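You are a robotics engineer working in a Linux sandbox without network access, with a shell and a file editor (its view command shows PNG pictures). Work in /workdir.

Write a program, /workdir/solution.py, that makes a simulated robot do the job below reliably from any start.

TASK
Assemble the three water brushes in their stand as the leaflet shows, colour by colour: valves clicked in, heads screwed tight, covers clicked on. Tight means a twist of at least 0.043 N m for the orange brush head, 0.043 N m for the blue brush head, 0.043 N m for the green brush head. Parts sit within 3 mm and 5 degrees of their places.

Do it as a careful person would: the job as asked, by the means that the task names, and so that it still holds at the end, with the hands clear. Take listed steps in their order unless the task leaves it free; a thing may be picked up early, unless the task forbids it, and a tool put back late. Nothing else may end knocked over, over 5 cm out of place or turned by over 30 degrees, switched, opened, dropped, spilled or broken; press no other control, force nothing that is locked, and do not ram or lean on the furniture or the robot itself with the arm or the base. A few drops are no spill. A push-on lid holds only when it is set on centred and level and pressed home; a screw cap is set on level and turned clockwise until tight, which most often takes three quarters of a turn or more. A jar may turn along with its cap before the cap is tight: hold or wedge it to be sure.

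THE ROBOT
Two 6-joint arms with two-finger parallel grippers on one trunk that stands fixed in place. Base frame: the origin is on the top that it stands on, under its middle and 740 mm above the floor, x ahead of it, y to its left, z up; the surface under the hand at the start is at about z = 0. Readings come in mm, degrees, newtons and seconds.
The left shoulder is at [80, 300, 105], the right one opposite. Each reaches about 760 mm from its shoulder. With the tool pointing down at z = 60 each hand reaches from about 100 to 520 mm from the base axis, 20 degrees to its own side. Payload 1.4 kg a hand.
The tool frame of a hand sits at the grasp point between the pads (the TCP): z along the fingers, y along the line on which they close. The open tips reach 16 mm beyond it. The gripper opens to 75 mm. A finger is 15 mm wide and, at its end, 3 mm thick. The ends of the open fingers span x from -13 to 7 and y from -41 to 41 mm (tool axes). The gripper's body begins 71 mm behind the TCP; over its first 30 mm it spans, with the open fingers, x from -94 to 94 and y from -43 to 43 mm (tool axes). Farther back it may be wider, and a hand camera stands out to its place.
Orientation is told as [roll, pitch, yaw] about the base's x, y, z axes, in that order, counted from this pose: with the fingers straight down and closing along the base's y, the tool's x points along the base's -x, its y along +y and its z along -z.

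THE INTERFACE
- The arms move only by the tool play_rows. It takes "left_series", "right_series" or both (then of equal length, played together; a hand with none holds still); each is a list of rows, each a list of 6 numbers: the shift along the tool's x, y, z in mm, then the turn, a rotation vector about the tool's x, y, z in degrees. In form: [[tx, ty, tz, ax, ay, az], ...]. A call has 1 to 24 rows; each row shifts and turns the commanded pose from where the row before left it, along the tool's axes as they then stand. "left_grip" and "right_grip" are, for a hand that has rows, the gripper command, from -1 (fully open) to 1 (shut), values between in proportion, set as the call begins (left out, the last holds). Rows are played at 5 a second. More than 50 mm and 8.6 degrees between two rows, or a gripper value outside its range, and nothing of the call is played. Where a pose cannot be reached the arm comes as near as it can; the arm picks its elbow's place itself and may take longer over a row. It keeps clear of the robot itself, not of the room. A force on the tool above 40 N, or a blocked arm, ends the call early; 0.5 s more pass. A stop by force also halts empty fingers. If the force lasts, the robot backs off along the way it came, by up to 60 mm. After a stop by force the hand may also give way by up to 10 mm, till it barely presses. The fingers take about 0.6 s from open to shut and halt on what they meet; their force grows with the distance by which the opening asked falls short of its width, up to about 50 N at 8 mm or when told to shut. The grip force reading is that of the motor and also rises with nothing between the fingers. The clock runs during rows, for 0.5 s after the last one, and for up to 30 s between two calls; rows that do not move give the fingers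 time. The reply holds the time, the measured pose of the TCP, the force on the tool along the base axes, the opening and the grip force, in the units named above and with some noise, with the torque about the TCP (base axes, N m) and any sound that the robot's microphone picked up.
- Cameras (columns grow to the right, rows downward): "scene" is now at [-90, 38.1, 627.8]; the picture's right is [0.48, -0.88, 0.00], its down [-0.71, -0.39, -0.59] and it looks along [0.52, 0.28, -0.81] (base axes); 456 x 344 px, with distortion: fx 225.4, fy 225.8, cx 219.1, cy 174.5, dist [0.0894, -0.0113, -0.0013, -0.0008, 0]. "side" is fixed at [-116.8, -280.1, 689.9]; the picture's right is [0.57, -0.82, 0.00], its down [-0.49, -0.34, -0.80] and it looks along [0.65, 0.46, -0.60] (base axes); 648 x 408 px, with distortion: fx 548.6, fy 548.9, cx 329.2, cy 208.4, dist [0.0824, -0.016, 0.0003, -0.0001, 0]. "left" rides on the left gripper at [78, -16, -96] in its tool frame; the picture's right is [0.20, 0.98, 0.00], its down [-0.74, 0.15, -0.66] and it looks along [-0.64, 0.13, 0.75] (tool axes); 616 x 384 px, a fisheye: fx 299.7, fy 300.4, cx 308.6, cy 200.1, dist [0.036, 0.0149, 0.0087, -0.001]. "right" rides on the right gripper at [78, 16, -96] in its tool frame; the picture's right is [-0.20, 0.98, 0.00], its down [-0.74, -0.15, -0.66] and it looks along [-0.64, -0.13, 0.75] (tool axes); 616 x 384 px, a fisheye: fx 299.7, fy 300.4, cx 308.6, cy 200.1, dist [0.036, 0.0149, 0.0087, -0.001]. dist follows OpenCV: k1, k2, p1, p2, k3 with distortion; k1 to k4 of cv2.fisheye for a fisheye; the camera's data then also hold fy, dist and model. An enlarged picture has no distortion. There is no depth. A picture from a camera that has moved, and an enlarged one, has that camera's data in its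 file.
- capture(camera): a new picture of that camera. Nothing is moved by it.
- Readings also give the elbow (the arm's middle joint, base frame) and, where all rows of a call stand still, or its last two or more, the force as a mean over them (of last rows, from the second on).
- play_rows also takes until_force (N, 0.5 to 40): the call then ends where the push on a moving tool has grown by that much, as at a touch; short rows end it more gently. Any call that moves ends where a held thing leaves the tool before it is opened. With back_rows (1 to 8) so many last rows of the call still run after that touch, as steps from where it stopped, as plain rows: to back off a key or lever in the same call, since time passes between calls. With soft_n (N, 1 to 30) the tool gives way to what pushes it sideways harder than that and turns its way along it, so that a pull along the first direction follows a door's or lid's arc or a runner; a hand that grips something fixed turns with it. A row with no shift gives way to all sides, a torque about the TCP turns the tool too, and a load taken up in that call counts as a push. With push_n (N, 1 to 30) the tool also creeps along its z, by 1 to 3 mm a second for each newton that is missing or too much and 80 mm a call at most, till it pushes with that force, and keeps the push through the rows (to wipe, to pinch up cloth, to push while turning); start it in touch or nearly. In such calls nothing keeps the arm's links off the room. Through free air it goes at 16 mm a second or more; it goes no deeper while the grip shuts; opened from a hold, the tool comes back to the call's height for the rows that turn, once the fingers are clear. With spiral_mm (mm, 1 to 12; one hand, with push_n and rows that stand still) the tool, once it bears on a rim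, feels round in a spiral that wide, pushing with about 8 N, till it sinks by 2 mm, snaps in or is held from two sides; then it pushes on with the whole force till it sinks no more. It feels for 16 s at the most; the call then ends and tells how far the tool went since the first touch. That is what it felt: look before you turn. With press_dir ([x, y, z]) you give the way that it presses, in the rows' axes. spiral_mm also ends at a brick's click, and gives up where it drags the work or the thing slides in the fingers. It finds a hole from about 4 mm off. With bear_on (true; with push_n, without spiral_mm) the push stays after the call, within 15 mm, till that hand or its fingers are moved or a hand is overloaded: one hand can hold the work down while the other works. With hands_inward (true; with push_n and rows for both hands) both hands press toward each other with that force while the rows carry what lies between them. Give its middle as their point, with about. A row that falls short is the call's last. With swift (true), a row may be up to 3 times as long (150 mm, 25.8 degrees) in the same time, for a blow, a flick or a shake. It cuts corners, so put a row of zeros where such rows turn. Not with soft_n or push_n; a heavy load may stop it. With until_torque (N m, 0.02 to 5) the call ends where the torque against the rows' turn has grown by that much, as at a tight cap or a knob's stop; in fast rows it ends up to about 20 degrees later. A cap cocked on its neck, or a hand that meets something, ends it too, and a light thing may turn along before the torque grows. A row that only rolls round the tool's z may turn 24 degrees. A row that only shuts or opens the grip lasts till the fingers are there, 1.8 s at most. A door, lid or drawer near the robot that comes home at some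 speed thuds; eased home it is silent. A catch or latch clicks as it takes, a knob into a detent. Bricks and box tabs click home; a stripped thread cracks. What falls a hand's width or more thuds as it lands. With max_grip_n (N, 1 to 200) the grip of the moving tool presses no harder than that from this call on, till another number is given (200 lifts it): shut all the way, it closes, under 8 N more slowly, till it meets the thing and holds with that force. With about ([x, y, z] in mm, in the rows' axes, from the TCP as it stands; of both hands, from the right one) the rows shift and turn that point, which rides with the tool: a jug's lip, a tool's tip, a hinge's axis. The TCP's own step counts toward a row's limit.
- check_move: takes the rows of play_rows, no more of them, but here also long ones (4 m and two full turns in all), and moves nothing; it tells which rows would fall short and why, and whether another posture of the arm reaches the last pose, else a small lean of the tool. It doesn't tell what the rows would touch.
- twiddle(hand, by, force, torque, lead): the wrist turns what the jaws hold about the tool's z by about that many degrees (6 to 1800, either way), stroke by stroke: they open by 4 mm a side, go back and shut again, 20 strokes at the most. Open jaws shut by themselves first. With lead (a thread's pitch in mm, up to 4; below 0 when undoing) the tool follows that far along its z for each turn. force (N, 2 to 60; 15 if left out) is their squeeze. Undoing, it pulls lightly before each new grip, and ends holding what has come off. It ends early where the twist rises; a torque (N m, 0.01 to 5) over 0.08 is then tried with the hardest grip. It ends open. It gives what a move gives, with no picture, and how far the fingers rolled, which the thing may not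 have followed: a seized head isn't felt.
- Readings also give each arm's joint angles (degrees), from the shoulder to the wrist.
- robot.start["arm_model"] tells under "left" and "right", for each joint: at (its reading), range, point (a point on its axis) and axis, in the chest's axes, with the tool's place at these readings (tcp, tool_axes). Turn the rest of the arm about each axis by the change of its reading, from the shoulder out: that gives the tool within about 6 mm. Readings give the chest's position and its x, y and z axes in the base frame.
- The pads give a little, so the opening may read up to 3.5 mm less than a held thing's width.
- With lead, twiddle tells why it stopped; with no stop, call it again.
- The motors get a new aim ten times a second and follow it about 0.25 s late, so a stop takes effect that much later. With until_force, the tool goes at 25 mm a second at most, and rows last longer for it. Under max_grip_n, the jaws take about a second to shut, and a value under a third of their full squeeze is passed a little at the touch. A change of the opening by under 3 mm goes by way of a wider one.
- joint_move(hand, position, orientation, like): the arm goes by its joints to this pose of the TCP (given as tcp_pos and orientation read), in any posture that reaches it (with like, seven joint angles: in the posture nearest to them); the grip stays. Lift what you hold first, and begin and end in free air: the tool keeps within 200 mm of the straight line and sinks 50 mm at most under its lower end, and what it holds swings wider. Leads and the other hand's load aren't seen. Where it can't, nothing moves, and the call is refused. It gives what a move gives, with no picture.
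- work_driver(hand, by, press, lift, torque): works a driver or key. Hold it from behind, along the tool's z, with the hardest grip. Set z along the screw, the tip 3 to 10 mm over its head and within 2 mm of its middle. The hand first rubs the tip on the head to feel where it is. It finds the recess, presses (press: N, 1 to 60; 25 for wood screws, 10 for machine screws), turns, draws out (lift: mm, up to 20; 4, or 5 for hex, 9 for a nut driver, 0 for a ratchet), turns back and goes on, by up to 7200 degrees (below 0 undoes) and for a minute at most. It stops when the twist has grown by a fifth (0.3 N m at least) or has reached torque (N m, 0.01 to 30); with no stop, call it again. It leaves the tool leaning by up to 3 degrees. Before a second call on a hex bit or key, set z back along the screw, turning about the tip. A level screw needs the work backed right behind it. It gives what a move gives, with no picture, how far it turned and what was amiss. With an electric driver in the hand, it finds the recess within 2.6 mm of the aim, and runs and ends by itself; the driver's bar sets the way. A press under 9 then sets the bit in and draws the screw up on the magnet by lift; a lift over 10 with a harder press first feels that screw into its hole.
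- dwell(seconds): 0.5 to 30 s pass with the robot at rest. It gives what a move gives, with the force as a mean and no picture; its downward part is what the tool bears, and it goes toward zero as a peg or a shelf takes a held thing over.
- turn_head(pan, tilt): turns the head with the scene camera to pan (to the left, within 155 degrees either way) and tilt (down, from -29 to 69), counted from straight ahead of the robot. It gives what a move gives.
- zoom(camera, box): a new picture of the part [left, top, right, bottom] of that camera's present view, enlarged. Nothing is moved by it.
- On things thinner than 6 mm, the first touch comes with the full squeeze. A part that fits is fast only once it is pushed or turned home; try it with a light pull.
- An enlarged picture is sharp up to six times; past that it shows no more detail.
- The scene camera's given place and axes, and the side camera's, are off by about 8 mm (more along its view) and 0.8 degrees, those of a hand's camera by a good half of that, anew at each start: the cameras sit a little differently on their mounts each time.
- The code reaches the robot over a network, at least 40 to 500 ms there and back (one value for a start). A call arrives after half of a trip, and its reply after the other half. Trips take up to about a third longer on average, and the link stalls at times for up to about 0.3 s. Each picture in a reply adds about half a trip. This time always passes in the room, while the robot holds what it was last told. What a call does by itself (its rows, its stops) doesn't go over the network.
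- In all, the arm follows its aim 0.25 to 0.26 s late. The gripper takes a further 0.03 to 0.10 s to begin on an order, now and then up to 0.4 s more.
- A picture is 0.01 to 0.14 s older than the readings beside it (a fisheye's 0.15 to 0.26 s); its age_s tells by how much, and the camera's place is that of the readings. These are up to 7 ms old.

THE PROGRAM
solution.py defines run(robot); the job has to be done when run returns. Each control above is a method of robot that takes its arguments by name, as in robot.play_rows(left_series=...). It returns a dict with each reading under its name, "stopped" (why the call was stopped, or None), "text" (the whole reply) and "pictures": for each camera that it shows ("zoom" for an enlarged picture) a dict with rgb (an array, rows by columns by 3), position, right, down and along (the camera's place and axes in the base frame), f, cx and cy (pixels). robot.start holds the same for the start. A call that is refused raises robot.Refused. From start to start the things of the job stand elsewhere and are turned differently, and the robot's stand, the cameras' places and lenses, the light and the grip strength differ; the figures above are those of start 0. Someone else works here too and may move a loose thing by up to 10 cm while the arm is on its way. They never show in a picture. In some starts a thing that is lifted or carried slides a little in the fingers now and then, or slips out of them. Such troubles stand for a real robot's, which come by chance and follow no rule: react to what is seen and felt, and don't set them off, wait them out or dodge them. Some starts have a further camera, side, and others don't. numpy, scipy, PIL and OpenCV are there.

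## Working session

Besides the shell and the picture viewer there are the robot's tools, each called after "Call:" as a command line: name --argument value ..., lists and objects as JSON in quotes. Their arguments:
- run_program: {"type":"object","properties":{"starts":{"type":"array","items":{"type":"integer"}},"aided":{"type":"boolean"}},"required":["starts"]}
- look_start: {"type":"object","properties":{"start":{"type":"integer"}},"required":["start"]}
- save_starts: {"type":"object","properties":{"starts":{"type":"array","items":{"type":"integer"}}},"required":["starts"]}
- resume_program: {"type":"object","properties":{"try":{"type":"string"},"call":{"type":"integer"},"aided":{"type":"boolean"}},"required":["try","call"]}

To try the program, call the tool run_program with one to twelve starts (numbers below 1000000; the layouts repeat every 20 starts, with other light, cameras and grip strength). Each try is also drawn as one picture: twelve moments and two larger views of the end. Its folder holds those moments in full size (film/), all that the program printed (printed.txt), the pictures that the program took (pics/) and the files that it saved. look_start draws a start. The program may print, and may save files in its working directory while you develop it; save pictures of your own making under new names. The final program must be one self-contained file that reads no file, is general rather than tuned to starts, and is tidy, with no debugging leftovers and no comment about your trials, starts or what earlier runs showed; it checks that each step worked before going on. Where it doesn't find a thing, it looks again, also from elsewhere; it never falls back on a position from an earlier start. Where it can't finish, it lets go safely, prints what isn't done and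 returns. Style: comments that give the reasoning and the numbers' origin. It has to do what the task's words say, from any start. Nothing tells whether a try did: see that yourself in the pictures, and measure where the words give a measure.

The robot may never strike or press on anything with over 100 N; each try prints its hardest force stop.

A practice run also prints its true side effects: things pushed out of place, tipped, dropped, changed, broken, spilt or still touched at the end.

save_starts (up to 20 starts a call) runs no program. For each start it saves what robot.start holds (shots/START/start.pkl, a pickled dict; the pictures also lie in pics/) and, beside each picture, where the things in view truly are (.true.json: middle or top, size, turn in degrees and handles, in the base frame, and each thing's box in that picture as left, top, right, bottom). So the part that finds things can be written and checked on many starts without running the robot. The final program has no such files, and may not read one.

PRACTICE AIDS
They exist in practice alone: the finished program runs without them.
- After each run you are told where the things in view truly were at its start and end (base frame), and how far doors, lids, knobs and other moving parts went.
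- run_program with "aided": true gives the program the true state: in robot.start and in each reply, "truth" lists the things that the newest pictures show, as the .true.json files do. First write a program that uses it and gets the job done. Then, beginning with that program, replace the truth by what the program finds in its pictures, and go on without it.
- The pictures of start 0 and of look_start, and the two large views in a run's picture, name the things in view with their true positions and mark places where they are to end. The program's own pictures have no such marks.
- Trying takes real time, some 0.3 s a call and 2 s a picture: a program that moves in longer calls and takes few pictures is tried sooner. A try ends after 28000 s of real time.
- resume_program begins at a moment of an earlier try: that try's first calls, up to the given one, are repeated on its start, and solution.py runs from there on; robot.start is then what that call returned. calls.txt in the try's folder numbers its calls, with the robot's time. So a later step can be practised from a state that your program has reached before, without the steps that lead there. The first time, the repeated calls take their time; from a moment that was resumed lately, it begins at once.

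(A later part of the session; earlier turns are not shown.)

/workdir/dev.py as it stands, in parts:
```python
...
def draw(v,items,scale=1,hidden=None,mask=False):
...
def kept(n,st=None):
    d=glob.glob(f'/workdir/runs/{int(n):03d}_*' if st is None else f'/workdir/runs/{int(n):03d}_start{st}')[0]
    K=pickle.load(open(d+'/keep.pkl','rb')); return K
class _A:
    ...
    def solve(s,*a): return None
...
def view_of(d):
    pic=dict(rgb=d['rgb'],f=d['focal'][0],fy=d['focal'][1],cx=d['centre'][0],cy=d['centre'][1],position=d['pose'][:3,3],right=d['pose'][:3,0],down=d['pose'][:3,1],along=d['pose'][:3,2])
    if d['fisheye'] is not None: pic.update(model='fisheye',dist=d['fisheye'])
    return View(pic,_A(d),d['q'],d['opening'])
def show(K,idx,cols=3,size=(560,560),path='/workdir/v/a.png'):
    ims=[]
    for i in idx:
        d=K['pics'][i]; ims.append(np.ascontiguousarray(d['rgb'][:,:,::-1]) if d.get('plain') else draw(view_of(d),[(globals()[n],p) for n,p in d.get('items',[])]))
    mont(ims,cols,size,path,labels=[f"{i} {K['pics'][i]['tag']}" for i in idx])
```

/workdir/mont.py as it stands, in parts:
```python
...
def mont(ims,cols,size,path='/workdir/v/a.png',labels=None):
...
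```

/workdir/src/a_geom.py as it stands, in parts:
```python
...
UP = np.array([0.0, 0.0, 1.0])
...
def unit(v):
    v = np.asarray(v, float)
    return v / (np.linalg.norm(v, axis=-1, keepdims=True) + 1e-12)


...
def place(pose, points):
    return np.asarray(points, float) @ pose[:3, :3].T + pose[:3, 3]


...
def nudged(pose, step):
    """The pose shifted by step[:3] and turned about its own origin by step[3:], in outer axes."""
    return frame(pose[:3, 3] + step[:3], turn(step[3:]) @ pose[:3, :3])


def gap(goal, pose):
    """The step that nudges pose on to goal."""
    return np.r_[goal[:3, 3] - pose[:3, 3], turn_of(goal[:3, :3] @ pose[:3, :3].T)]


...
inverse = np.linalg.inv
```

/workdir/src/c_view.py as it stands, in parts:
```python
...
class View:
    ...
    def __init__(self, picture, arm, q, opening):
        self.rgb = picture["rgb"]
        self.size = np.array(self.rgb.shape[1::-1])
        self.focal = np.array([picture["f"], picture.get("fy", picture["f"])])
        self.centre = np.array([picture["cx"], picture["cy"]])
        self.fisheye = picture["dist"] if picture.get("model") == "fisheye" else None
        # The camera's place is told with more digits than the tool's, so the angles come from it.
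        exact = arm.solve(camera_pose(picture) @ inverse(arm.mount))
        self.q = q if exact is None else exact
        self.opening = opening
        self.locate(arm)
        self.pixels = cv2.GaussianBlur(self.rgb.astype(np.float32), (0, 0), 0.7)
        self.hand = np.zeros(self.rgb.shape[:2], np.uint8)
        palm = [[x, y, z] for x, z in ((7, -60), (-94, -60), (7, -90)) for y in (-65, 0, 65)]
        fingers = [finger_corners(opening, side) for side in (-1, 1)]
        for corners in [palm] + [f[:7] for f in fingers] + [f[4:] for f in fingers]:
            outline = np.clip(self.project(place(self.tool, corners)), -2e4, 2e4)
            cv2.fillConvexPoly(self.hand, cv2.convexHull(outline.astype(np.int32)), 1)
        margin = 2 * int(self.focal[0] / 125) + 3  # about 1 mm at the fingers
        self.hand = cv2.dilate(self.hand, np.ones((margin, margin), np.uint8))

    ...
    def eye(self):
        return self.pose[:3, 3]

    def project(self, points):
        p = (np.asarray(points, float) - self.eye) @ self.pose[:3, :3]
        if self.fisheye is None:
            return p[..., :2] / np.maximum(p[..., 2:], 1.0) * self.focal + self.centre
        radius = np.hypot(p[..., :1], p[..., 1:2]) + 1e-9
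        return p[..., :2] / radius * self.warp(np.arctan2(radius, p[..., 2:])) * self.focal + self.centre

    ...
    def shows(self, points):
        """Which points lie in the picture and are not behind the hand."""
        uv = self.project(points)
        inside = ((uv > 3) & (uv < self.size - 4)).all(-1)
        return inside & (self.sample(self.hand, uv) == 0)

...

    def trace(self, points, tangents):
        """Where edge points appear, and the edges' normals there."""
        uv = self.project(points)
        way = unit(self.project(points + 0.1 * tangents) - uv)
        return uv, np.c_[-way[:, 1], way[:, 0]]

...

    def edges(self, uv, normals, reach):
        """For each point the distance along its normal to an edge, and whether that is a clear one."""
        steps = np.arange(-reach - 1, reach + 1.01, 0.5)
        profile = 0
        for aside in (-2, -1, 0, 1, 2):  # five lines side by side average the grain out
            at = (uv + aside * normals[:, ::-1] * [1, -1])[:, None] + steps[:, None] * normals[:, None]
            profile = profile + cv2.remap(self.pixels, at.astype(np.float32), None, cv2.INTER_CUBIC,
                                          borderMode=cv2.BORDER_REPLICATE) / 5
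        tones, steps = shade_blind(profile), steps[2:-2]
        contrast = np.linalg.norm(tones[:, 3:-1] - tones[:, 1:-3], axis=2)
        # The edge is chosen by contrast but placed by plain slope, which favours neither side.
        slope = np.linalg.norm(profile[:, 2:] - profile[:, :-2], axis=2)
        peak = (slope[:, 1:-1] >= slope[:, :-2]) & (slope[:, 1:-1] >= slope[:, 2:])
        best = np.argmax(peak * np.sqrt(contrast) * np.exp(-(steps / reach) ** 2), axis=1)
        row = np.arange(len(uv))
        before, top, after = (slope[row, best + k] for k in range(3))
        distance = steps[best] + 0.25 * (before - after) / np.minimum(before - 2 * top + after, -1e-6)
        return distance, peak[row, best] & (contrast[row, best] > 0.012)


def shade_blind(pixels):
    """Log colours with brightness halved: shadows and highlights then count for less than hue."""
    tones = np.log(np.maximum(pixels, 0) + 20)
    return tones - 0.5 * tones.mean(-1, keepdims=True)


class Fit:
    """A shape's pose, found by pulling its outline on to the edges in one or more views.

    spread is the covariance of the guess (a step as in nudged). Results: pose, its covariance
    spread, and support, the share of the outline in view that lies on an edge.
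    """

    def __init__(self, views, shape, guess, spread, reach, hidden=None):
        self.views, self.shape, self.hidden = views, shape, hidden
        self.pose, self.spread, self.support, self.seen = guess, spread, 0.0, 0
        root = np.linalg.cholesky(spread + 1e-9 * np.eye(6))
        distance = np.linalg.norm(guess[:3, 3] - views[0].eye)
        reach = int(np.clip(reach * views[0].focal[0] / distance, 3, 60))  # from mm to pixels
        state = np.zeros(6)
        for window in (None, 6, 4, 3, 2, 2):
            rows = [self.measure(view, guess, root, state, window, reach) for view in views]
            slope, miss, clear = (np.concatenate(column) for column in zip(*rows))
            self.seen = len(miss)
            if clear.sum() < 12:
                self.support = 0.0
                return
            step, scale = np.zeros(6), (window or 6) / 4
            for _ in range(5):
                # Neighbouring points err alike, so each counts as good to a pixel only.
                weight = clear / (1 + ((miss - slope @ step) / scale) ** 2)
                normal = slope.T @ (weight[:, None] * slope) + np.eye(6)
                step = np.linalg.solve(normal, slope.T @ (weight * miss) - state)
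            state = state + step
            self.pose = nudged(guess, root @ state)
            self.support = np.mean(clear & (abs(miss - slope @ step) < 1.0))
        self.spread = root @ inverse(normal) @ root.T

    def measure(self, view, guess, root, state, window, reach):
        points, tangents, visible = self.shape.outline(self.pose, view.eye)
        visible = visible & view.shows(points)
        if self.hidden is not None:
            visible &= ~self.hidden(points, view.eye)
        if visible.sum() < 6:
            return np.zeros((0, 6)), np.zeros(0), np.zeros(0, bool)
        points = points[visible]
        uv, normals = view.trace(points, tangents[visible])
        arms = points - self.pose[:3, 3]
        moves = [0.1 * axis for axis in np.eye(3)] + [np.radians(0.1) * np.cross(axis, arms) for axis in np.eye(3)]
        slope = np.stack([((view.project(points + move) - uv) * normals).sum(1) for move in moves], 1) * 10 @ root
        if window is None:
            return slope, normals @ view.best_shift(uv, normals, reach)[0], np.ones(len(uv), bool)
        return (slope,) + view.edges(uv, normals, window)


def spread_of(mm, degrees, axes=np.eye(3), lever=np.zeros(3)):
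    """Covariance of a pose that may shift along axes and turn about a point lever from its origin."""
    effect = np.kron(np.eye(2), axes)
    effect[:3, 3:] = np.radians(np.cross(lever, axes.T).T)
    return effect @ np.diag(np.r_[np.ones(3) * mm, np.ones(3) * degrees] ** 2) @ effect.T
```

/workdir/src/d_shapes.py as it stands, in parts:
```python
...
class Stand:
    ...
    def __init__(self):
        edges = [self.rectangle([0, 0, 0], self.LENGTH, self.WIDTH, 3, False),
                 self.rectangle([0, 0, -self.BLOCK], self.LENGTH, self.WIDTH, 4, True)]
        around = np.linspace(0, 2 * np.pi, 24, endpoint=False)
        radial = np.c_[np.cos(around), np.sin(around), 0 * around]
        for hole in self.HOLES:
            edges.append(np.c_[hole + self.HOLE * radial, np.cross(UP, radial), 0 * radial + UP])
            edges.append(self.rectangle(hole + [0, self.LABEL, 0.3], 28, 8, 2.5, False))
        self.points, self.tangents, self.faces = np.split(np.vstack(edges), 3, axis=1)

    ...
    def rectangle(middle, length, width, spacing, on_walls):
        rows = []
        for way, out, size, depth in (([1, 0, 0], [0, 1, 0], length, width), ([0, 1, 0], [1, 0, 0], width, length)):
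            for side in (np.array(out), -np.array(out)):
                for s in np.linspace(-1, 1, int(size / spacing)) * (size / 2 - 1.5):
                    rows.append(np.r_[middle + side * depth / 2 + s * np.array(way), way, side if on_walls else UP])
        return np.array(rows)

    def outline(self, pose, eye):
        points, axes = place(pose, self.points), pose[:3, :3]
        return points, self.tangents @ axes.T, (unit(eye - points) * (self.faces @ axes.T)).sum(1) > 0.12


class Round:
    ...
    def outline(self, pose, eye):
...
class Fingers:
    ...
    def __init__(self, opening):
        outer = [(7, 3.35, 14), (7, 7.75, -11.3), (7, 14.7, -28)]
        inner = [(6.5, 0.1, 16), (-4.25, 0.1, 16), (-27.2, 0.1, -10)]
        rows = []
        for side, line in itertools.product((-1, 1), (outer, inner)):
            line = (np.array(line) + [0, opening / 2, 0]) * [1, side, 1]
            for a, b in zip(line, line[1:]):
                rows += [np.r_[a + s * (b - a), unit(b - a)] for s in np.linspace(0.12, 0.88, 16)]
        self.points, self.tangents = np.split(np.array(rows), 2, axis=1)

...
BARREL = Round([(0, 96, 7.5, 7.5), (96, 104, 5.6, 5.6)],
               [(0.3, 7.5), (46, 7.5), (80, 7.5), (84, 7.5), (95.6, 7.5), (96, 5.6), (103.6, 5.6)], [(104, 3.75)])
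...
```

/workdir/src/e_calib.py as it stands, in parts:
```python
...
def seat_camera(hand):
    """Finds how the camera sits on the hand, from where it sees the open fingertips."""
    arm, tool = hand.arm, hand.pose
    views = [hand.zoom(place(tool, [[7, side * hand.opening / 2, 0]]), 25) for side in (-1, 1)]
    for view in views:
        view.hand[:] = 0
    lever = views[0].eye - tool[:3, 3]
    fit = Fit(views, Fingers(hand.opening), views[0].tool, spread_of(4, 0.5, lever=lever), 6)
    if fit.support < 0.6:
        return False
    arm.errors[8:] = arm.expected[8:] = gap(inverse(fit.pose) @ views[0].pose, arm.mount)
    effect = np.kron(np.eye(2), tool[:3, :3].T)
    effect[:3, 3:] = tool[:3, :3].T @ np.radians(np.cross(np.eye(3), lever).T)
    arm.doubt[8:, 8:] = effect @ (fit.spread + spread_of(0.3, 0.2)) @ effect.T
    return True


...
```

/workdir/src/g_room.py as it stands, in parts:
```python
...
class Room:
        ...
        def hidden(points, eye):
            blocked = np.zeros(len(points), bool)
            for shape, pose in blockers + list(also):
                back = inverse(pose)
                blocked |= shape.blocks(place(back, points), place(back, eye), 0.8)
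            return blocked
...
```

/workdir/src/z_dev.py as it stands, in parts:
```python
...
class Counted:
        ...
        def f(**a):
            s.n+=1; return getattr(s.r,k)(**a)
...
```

View /workdir/v/a.png

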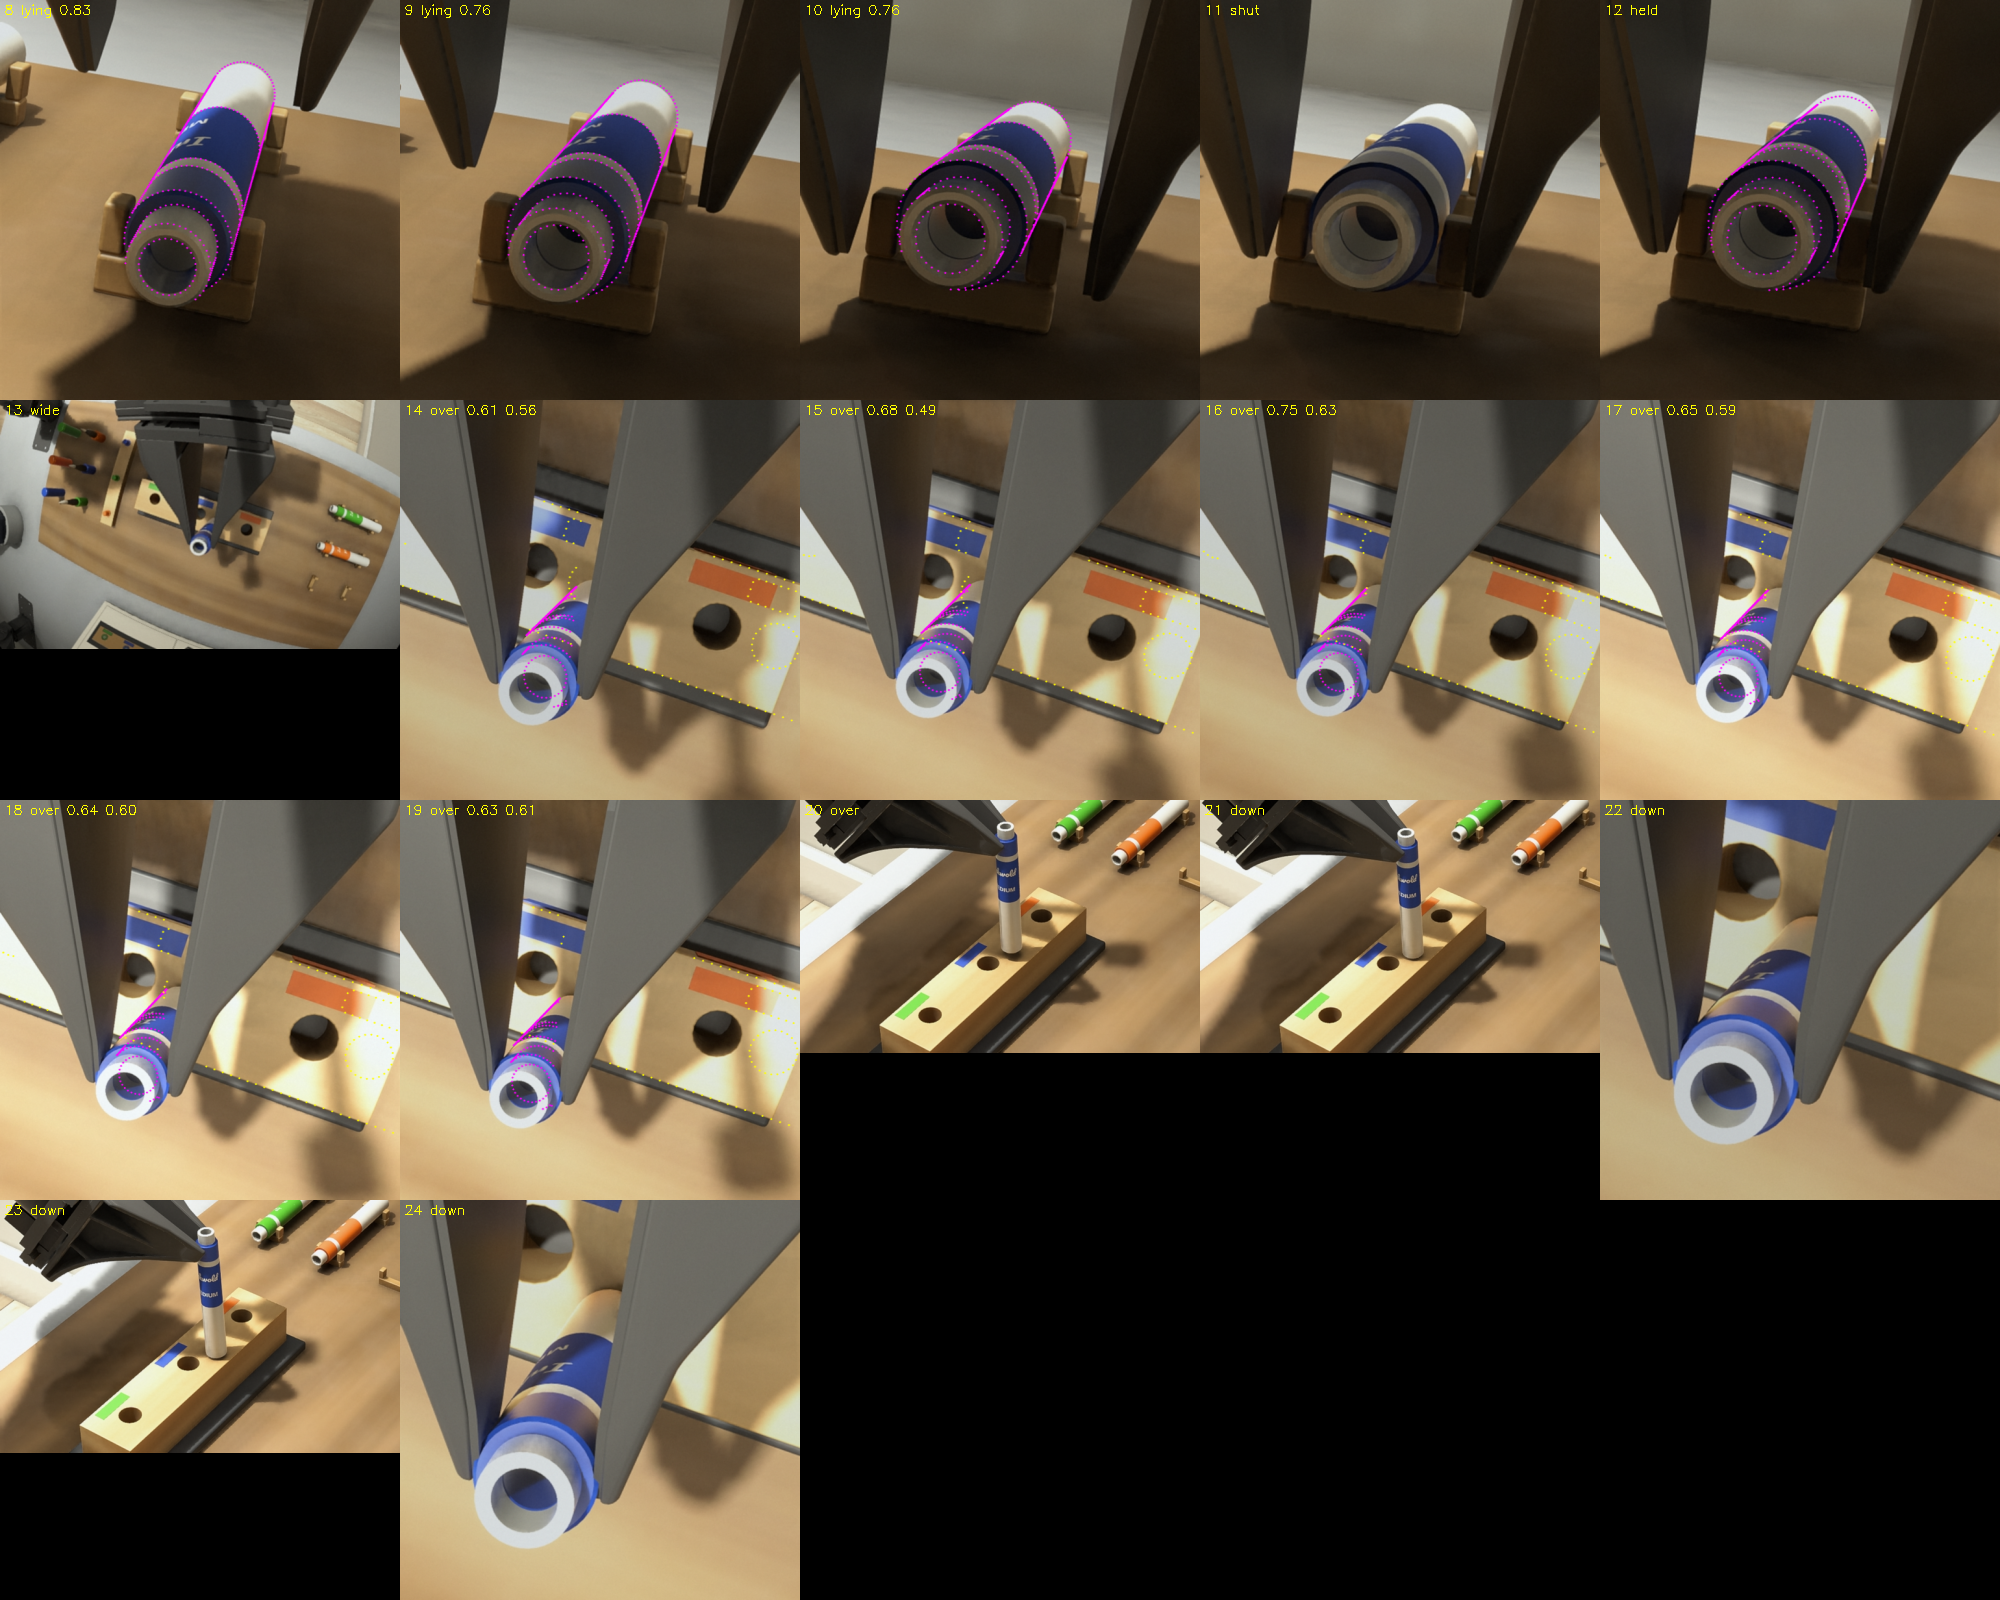

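```bash
cd /workdir && python -c "
from dev import *
K=kept(17); show(K,[8,10,11,16],2,(800,800)); print(K['pics'][10]['rgb'].shape)"; cat shots/0/pics/000_left.true.json | head -c 900
```

```text
(616, 616, 3)
{"time_s": 0.0, "things": [{"name": "orange brush barrel", "centre": [721.0, 189.0, 22.0], "size": [15.0, 15.0, 104.0], "yaw": 90.0, "tilt": 90, "foot_top_z": [14.0, 31.0], "box": [194, 307, 207, 337]}, {"name": "blue brush barrel", "centre": [721.0, 129.0, 22.0], "size": [15.0, 15.0, 104.0], "yaw": 90.0, "tilt": 90, "foot_top_z": [14.0, 31.0]}, {"name": "green brush barrel", "centre": [721.0, 249.0, 22.0], "size": [15.0, 15.0, 104.0], "yaw": 90.0, "tilt": 90, "foot_top_z": [14.0, 31.0], "box": [233, 304, 246, 343]}, {"name": "orange brush valve", "centre": [335.0, 130.0, 22.0], "size": [11.0, 11.0, 24.0], "yaw": 180.0, "tilt": 0, "foot_top_z": [10.0, 34.0], "box": [61, -4, 88, 20]}, {"name": "orange brush head", "centre": [270.0, 250.0, 39.0], "size": [16.0, 16.0, 59.0], "yaw": 180.0, "tilt": 0, "foot_top_z": [9.0, 68.0], "box": [233, -132, 279, -80]}, {"name": "orange bristle cover", "
```

View /workdir/v/a.png

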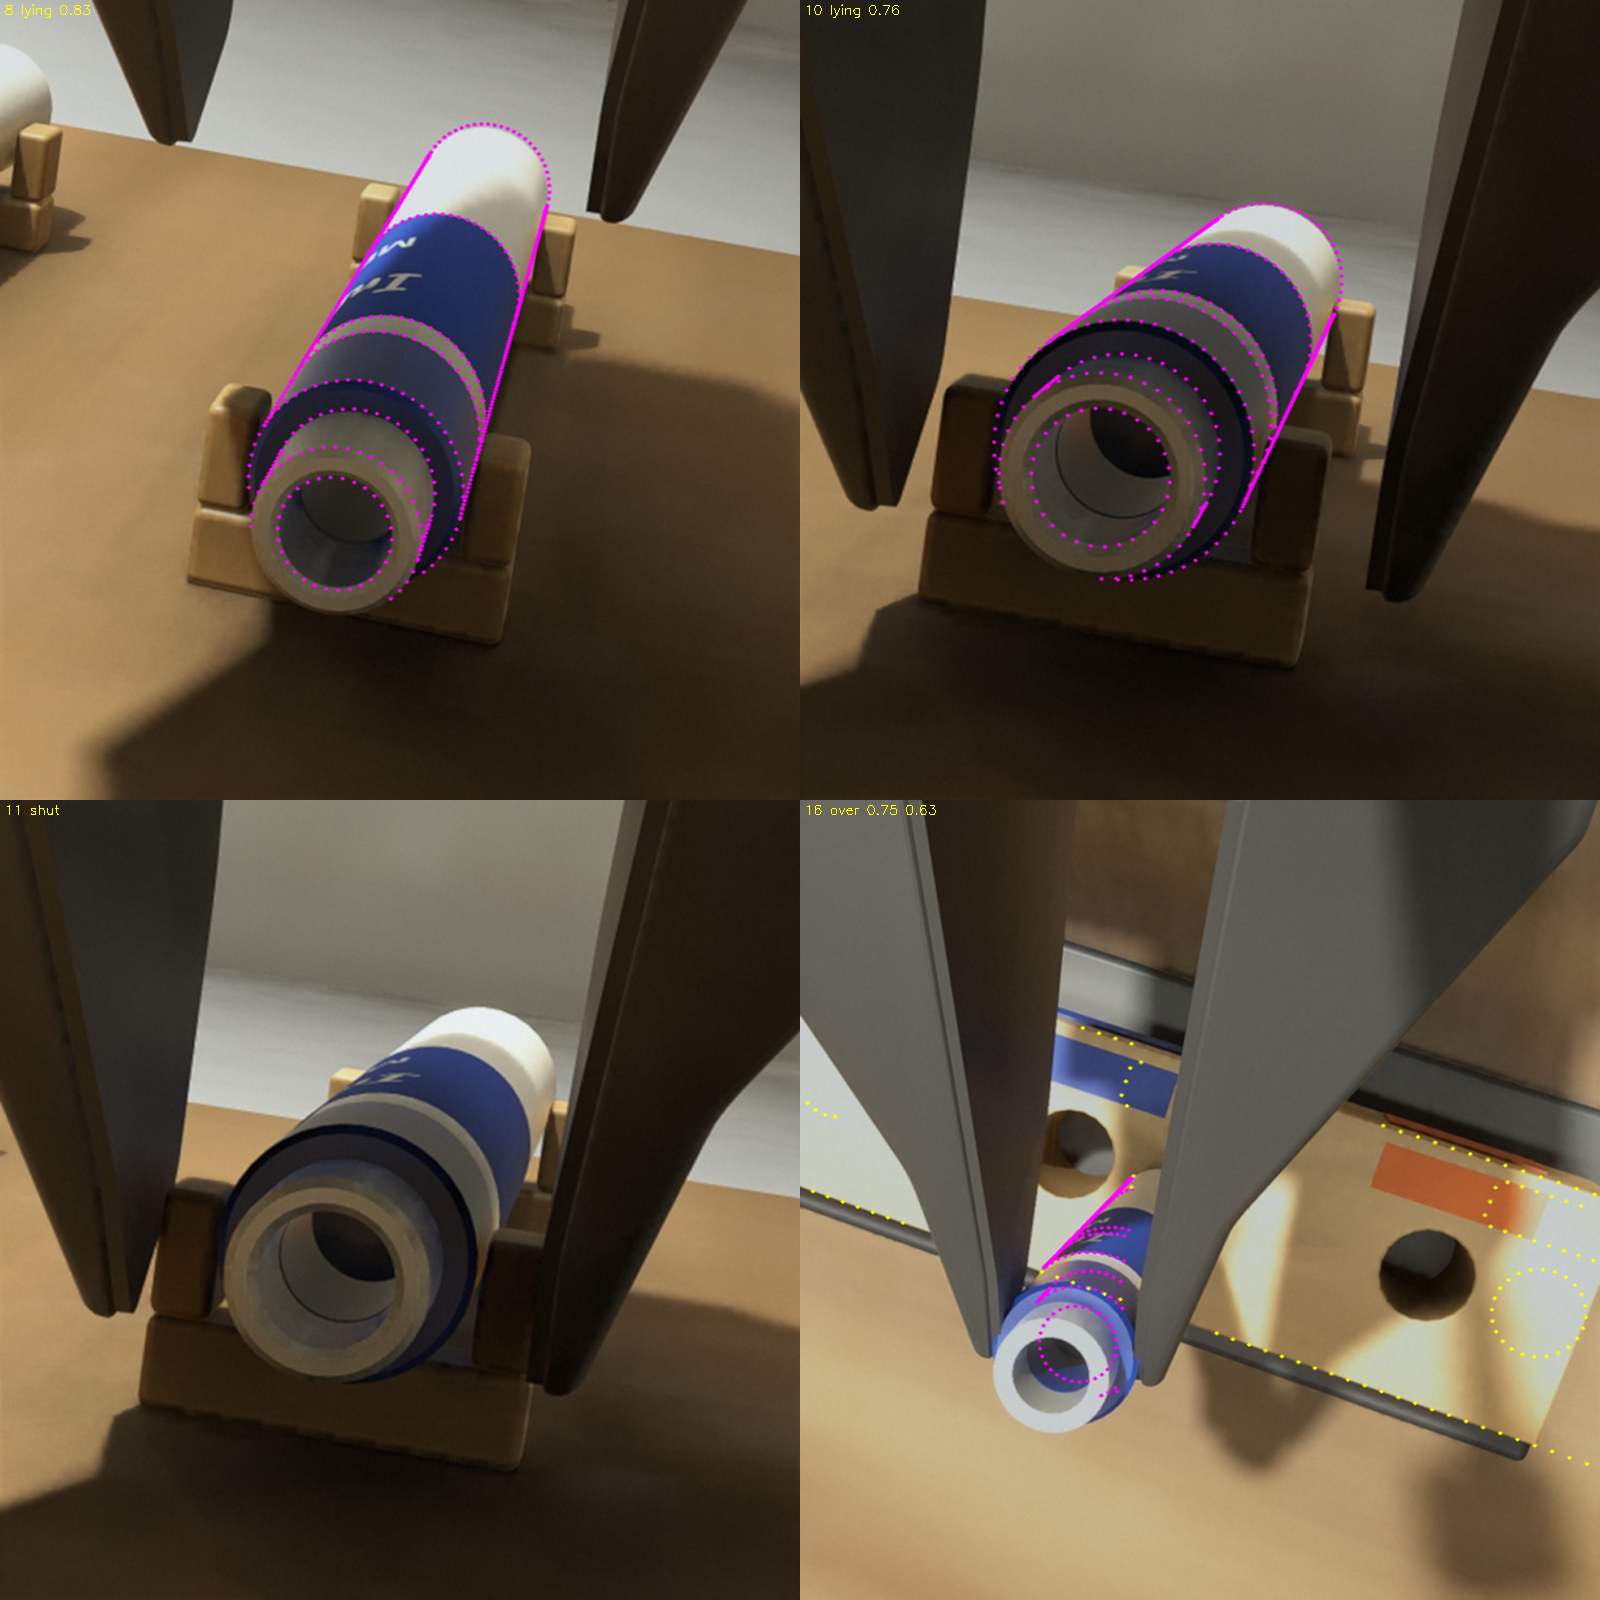

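```bash
cd /workdir && cp src/c_view.py /tmp/c_view_old.py && python - <<'EOF'
s=open('src/c_view.py').read()
a=s.index('    def trace(self, points, tangents):'); b=s.index('    def edges(self')
s=s[:a]+'''    def match(self, uv, normals, blur):
        """How well edges of the picture run through these pixels across these normals, from 0 to 1."""
        if self.field is None:
            tones = shade_blind(cv2.GaussianBlur(self.pixels, (0, 0), 0.8))
            gx, gy = cv2.Sobel(tones, -1, 1, 0), cv2.Sobel(tones, -1, 0, 1)
            # Edge directions as doubled angles, so that dark-to-light and light-to-dark agree.
            field = np.dstack([(gx * gx - gy * gy).sum(2), 2 * (gx * gy).sum(2)])
            strength = np.linalg.norm(field, axis=2)
            # Measured against the strongest edge near by, a faint edge counts nearly as a bold one.
            self.field = field / (cv2.dilate(strength, np.ones((5, 5))) + 0.02)[..., None]
            self.field[self.hand > 0] = 0
        found = cv2.remap(cv2.GaussianBlur(self.field, (0, 0), blur), uv.astype(np.float32), None, cv2.INTER_LINEAR)
        doubled = np.c_[normals[:, 0] ** 2 - normals[:, 1] ** 2, 2 * normals.prod(1)].astype(np.float32)
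        return np.sqrt(np.maximum(np.einsum("snk,nk->sn", found, doubled), 0))

'''+s[b:]
s=s.replace("        self.hand = np.zeros(self.rgb.shape[:2], np.uint8)\n","        self.field, self.hand = None, np.zeros(self.rgb.shape[:2], np.uint8)\n")
a=s.index('class Fit:'); b=s.index('def spread_of')
s=s[:a]+'''class Fit:
    """A shape's pose, found by pulling its outline on to the edges in a view.

    spread is the covariance of the guess (a step as in nudged). Results: pose, its covariance
    spread, and support, the share of the outline in view that lies on an edge.
    """

    def __init__(self, view, shape, guess, spread, hidden=None):
        self.view, self.shape, self.hidden, self.guess = view, shape, hidden, guess
        self.root = np.linalg.cholesky(spread + 1e-9 * np.eye(6))
        self.pose, self.spread, self.support = guess, spread, 0.0
        state = self.search()
        for window in (4, 3, 2, 2):
            uv, normals, motion, weight = self.trace(state)
            if weight.sum() < 8:
                self.support = 0.0
                return
            slope = np.einsum("nk,nks->ns", normals, motion)
            miss, clear = view.edges(uv, normals, window)
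            step = np.zeros(6)
            for _ in range(5):
                # Neighbouring points err alike, so each counts as good to a pixel only.
                trust = weight * clear / (1 + ((miss - slope @ step) * 4 / window) ** 2)
                normal = slope.T @ (trust[:, None] * slope) + np.eye(6)
                step = np.linalg.solve(normal, slope.T @ (trust * miss) - state)
            state = state + step
            self.support = np.average(clear & (abs(miss - slope @ step) < 1.2), weights=weight)
        self.pose, self.spread = nudged(guess, self.root @ state), self.root @ inverse(normal) @ self.root.T

    def trace(self, state):
        """The visible outline's pixels and normals, how they move with the state, and their weights."""
        pose, view = nudged(self.guess, self.root @ state), self.view
        points, tangents, visible = self.shape.outline(pose, view.eye)
        visible = visible & view.shows(points)
        if self.hidden is not None:
            visible &= ~self.hidden(points, view.eye)
        points, arms = points[visible], points[visible] - pose[:3, 3]
        uv = view.project(points)
        way = (view.project(points + 0.1 * tangents[visible]) - uv) * 10
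        moves = [0.1 * axis for axis in np.eye(3)] + [np.radians(0.1) * np.cross(axis, arms) for axis in np.eye(3)]
        motion = np.stack([view.project(points + move) - uv for move in moves], 2) * 10 @ self.root
        # Points that crowd closer than four pixels share one vote.
        return uv, unit(way)[:, ::-1] * [-1, 1], motion, np.minimum(np.linalg.norm(way, axis=1) / 4, 1)

    def search(self):
        """Tries poses all over the spread on blurred edges, then narrows in round the best ones."""
        random = np.random.default_rng(0)
        states, blur = random.normal(size=(3000, 6)) * np.linspace(0, 1.6, 3000)[:, None], None
        while True:
            uv, normals, motion, weight = self.trace(np.zeros(6) if blur is None or blur > 1.5 else states[0])
            if weight.sum() < 8:
                return np.zeros(6)
            origin = np.zeros(6) if blur is None or blur > 1.5 else states[0]
            slope = np.einsum("nk,nks->ns", normals, motion)
            swing = slope.T @ (weight[:, None] * slope) / weight.sum()
            blur = max(np.sqrt(np.trace(swing)) / 5, 2.5) if blur is None else blur * 0.7
            moved = uv + ((states - origin) @ motion.reshape(-1, 6).T).reshape(len(states), -1, 2)
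            score = self.view.match(moved, normals, blur) @ weight / weight.sum() - 0.003 * (states ** 2).sum(1)
            order = np.argsort(-score)
            if blur < 0.7:
                return states[order[0]]
            best = []
            for k in order[:600]:  # the twelve best that differ by more than the blur
                if len(best) < 12 and all((states[k] - b) @ swing @ (states[k] - b) > blur ** 2 for b in best):
                    best.append(states[k])
            scatter = np.linalg.cholesky(inverse(3 * swing / blur ** 2 + 4 * np.eye(6)))
            states = np.vstack([best, np.tile(best, (120, 1)) + random.normal(size=(120 * len(best), 6)) @ scatter.T])


'''+s[b:]
s=s.replace("contrast[row, best] > 0.012","contrast[row, best] > 0.02")
open('src/c_view.py','w').write(s)
s=open('src/d_shapes.py').read()
s=s.replace("rows.append(np.r_[middle + side * depth / 2 + s * np.array(way), way, side if on_walls else UP])","rows.append(np.r_[middle + side * depth / 2 + s * np.array(way), spacing * np.array(way),\n                                      side if on_walls else UP])")
s=s.replace("np.cross(UP, radial), 0 * radial + UP]","2 * np.cross(UP, radial), 0 * radial + UP]")
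s=s.replace("rows += [np.r_[a + s * (b - a), unit(b - a)]","rows += [np.r_[a + s * (b - a), (b - a) / 20]")
open('src/d_shapes.py','w').write(s)
s=open('src/e_calib.py').read()
a=s.index('    views = [hand.zoom'); b=s.index('    if fit.support < 0.6')
print(s[a:b])
EOF
cat > t6.py <<'EOF'
from dev import *
import time
K=kept(17); rng=np.random.default_rng(0); ims=[]; lab=[]
for i in (8,9,10,12,14,15,16,17,19):
    d=K['pics'][i]; v=view_of(d); g=d['items'][0][1]; T=v.tool
    sp=spread_of([3,3,1.5],[.4,.4,2],lever=g[:3,2]*90) if i<12 else spread_of([3,.5,3],[1,5,1],T[:3,:3],place(T,[7,0,16])-g[:3,3])
    t=time.time(); f=Fit(v,BARREL,g,sp); t=time.time()-t
    R=[Fit(v,BARREL,nudged(f.pose,np.linalg.cholesky(sp+1e-9*np.eye(6))@rng.normal(size=6)),sp) for _ in range(6)]
    print(i,round(t,2),round(f.support,2),gap(f.pose,g),[round(r.support,2) for r in R],np.array([np.abs(v.project(place(r.pose,[[0,0,0],[0,0,104]]))-v.project(place(f.pose,[[0,0,0],[0,0,104]]))).max() for r in R]))
    ims.append(draw(v,[(BARREL,f.pose)])); lab.append(f'{i} {f.support:.2f}')
mont(ims,3,(616,616),labels=lab)
EOF
python t6.py
```

```text
    views = [hand.zoom(place(tool, [[7, side * hand.opening / 2, 0]]), 25) for side in (-1, 1)]
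    for view in views:
        view.hand[:] = 0
    lever = views[0].eye - tool[:3, 3]
    fit = Fit(views, Fingers(hand.opening), views[0].tool, spread_of(4, 0.5, lever=lever), 6)

8 0.23 0.84 [ 0.09  0.01 -0.05 -0.    0.01  0.  ] [np.float64(0.84), np.float64(0.85), np.float64(0.84), np.float64(0.84), np.float64(0.84), np.float64(0.84)] [0.13 0.05 0.13 0.22 0.24 0.13]
9 0.2 0.74 [ 0.01  0.15 -0.28 -0.    0.16  0.09] [np.float64(0.75), np.float64(0.74), np.float64(0.74), np.float64(0.82), np.float64(0.74), np.float64(0.74)] [0.07 0.07 0.05 0.38 0.03 0.04]
10 0.2 0.82 [ 0.15  0.01 -0.01  0.   -0.01 -0.  ] [np.float64(0.82), np.float64(0.82), np.float64(0.83), np.float64(0.82), np.float64(0.83), np.float64(0.82)] [0.16 0.08 0.07 0.09 0.37 0.14]
12 0.19 0.85 [-0.29 -0.09  1.39  0.02 -0.78 -0.03] [np.float64(0.85), np.float64(0.84), np.float64(0.85), np.float64(0.85), np.float64(0.84), np.float64(0.84)] [0.05 0.01 0.04 0.03 0.07 0.04]
14 0.19 0.56 [-1.2  -2.32  1.12 -1.06  0.57  0.15] [np.float64(0.54), np.float64(0.59), np.float64(0.93), np.float64(0.91), np.float64(0.49), np.float64(0.92)] [36.55  8.69 21.5  21.6  34.18 21.35]
15 0.12 0.61 [ 0.15  0.03 -1.52  1.04 -0.66  0.33] [np.float64(0.93), np.float64(0.92), np.float64(0.93), np.float64(0.93), np.float64(0.93), np.float64(0.73)] [16.85 16.79 16.73 16.73 16.85 16.43]
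16 0.11 0.57 [ 0.04 -0.02 -1.38  0.2  -0.15  0.09] [np.float64(0.96), np.float64(0.59), np.float64(0.5), np.float64(0.96), np.float64(0.96), np.float64(0.71)] [25.17  1.05 52.31 25.1  25.35 30.11]
17 0.12 0.64 [ 0.83  1.94 -2.19  2.41 -1.05  0.11] [np.float64(0.93), np.float64(0.94), np.float64(0.94), np.float64(0.75), np.float64(0.94), np.float64(0.94)] [23.92 23.7  23.73 26.42 23.77 23.64]
19 0.11 0.92 [-3.27 -6.34  2.37 -1.73  1.2   1.09] [np.float64(0.91), np.float64(0.91), np.float64(0.93), np.float64(0.93), np.float64(0.93), np.float64(0.93)] [0.21 0.29 0.21 0.39 0.35 0.39]
```

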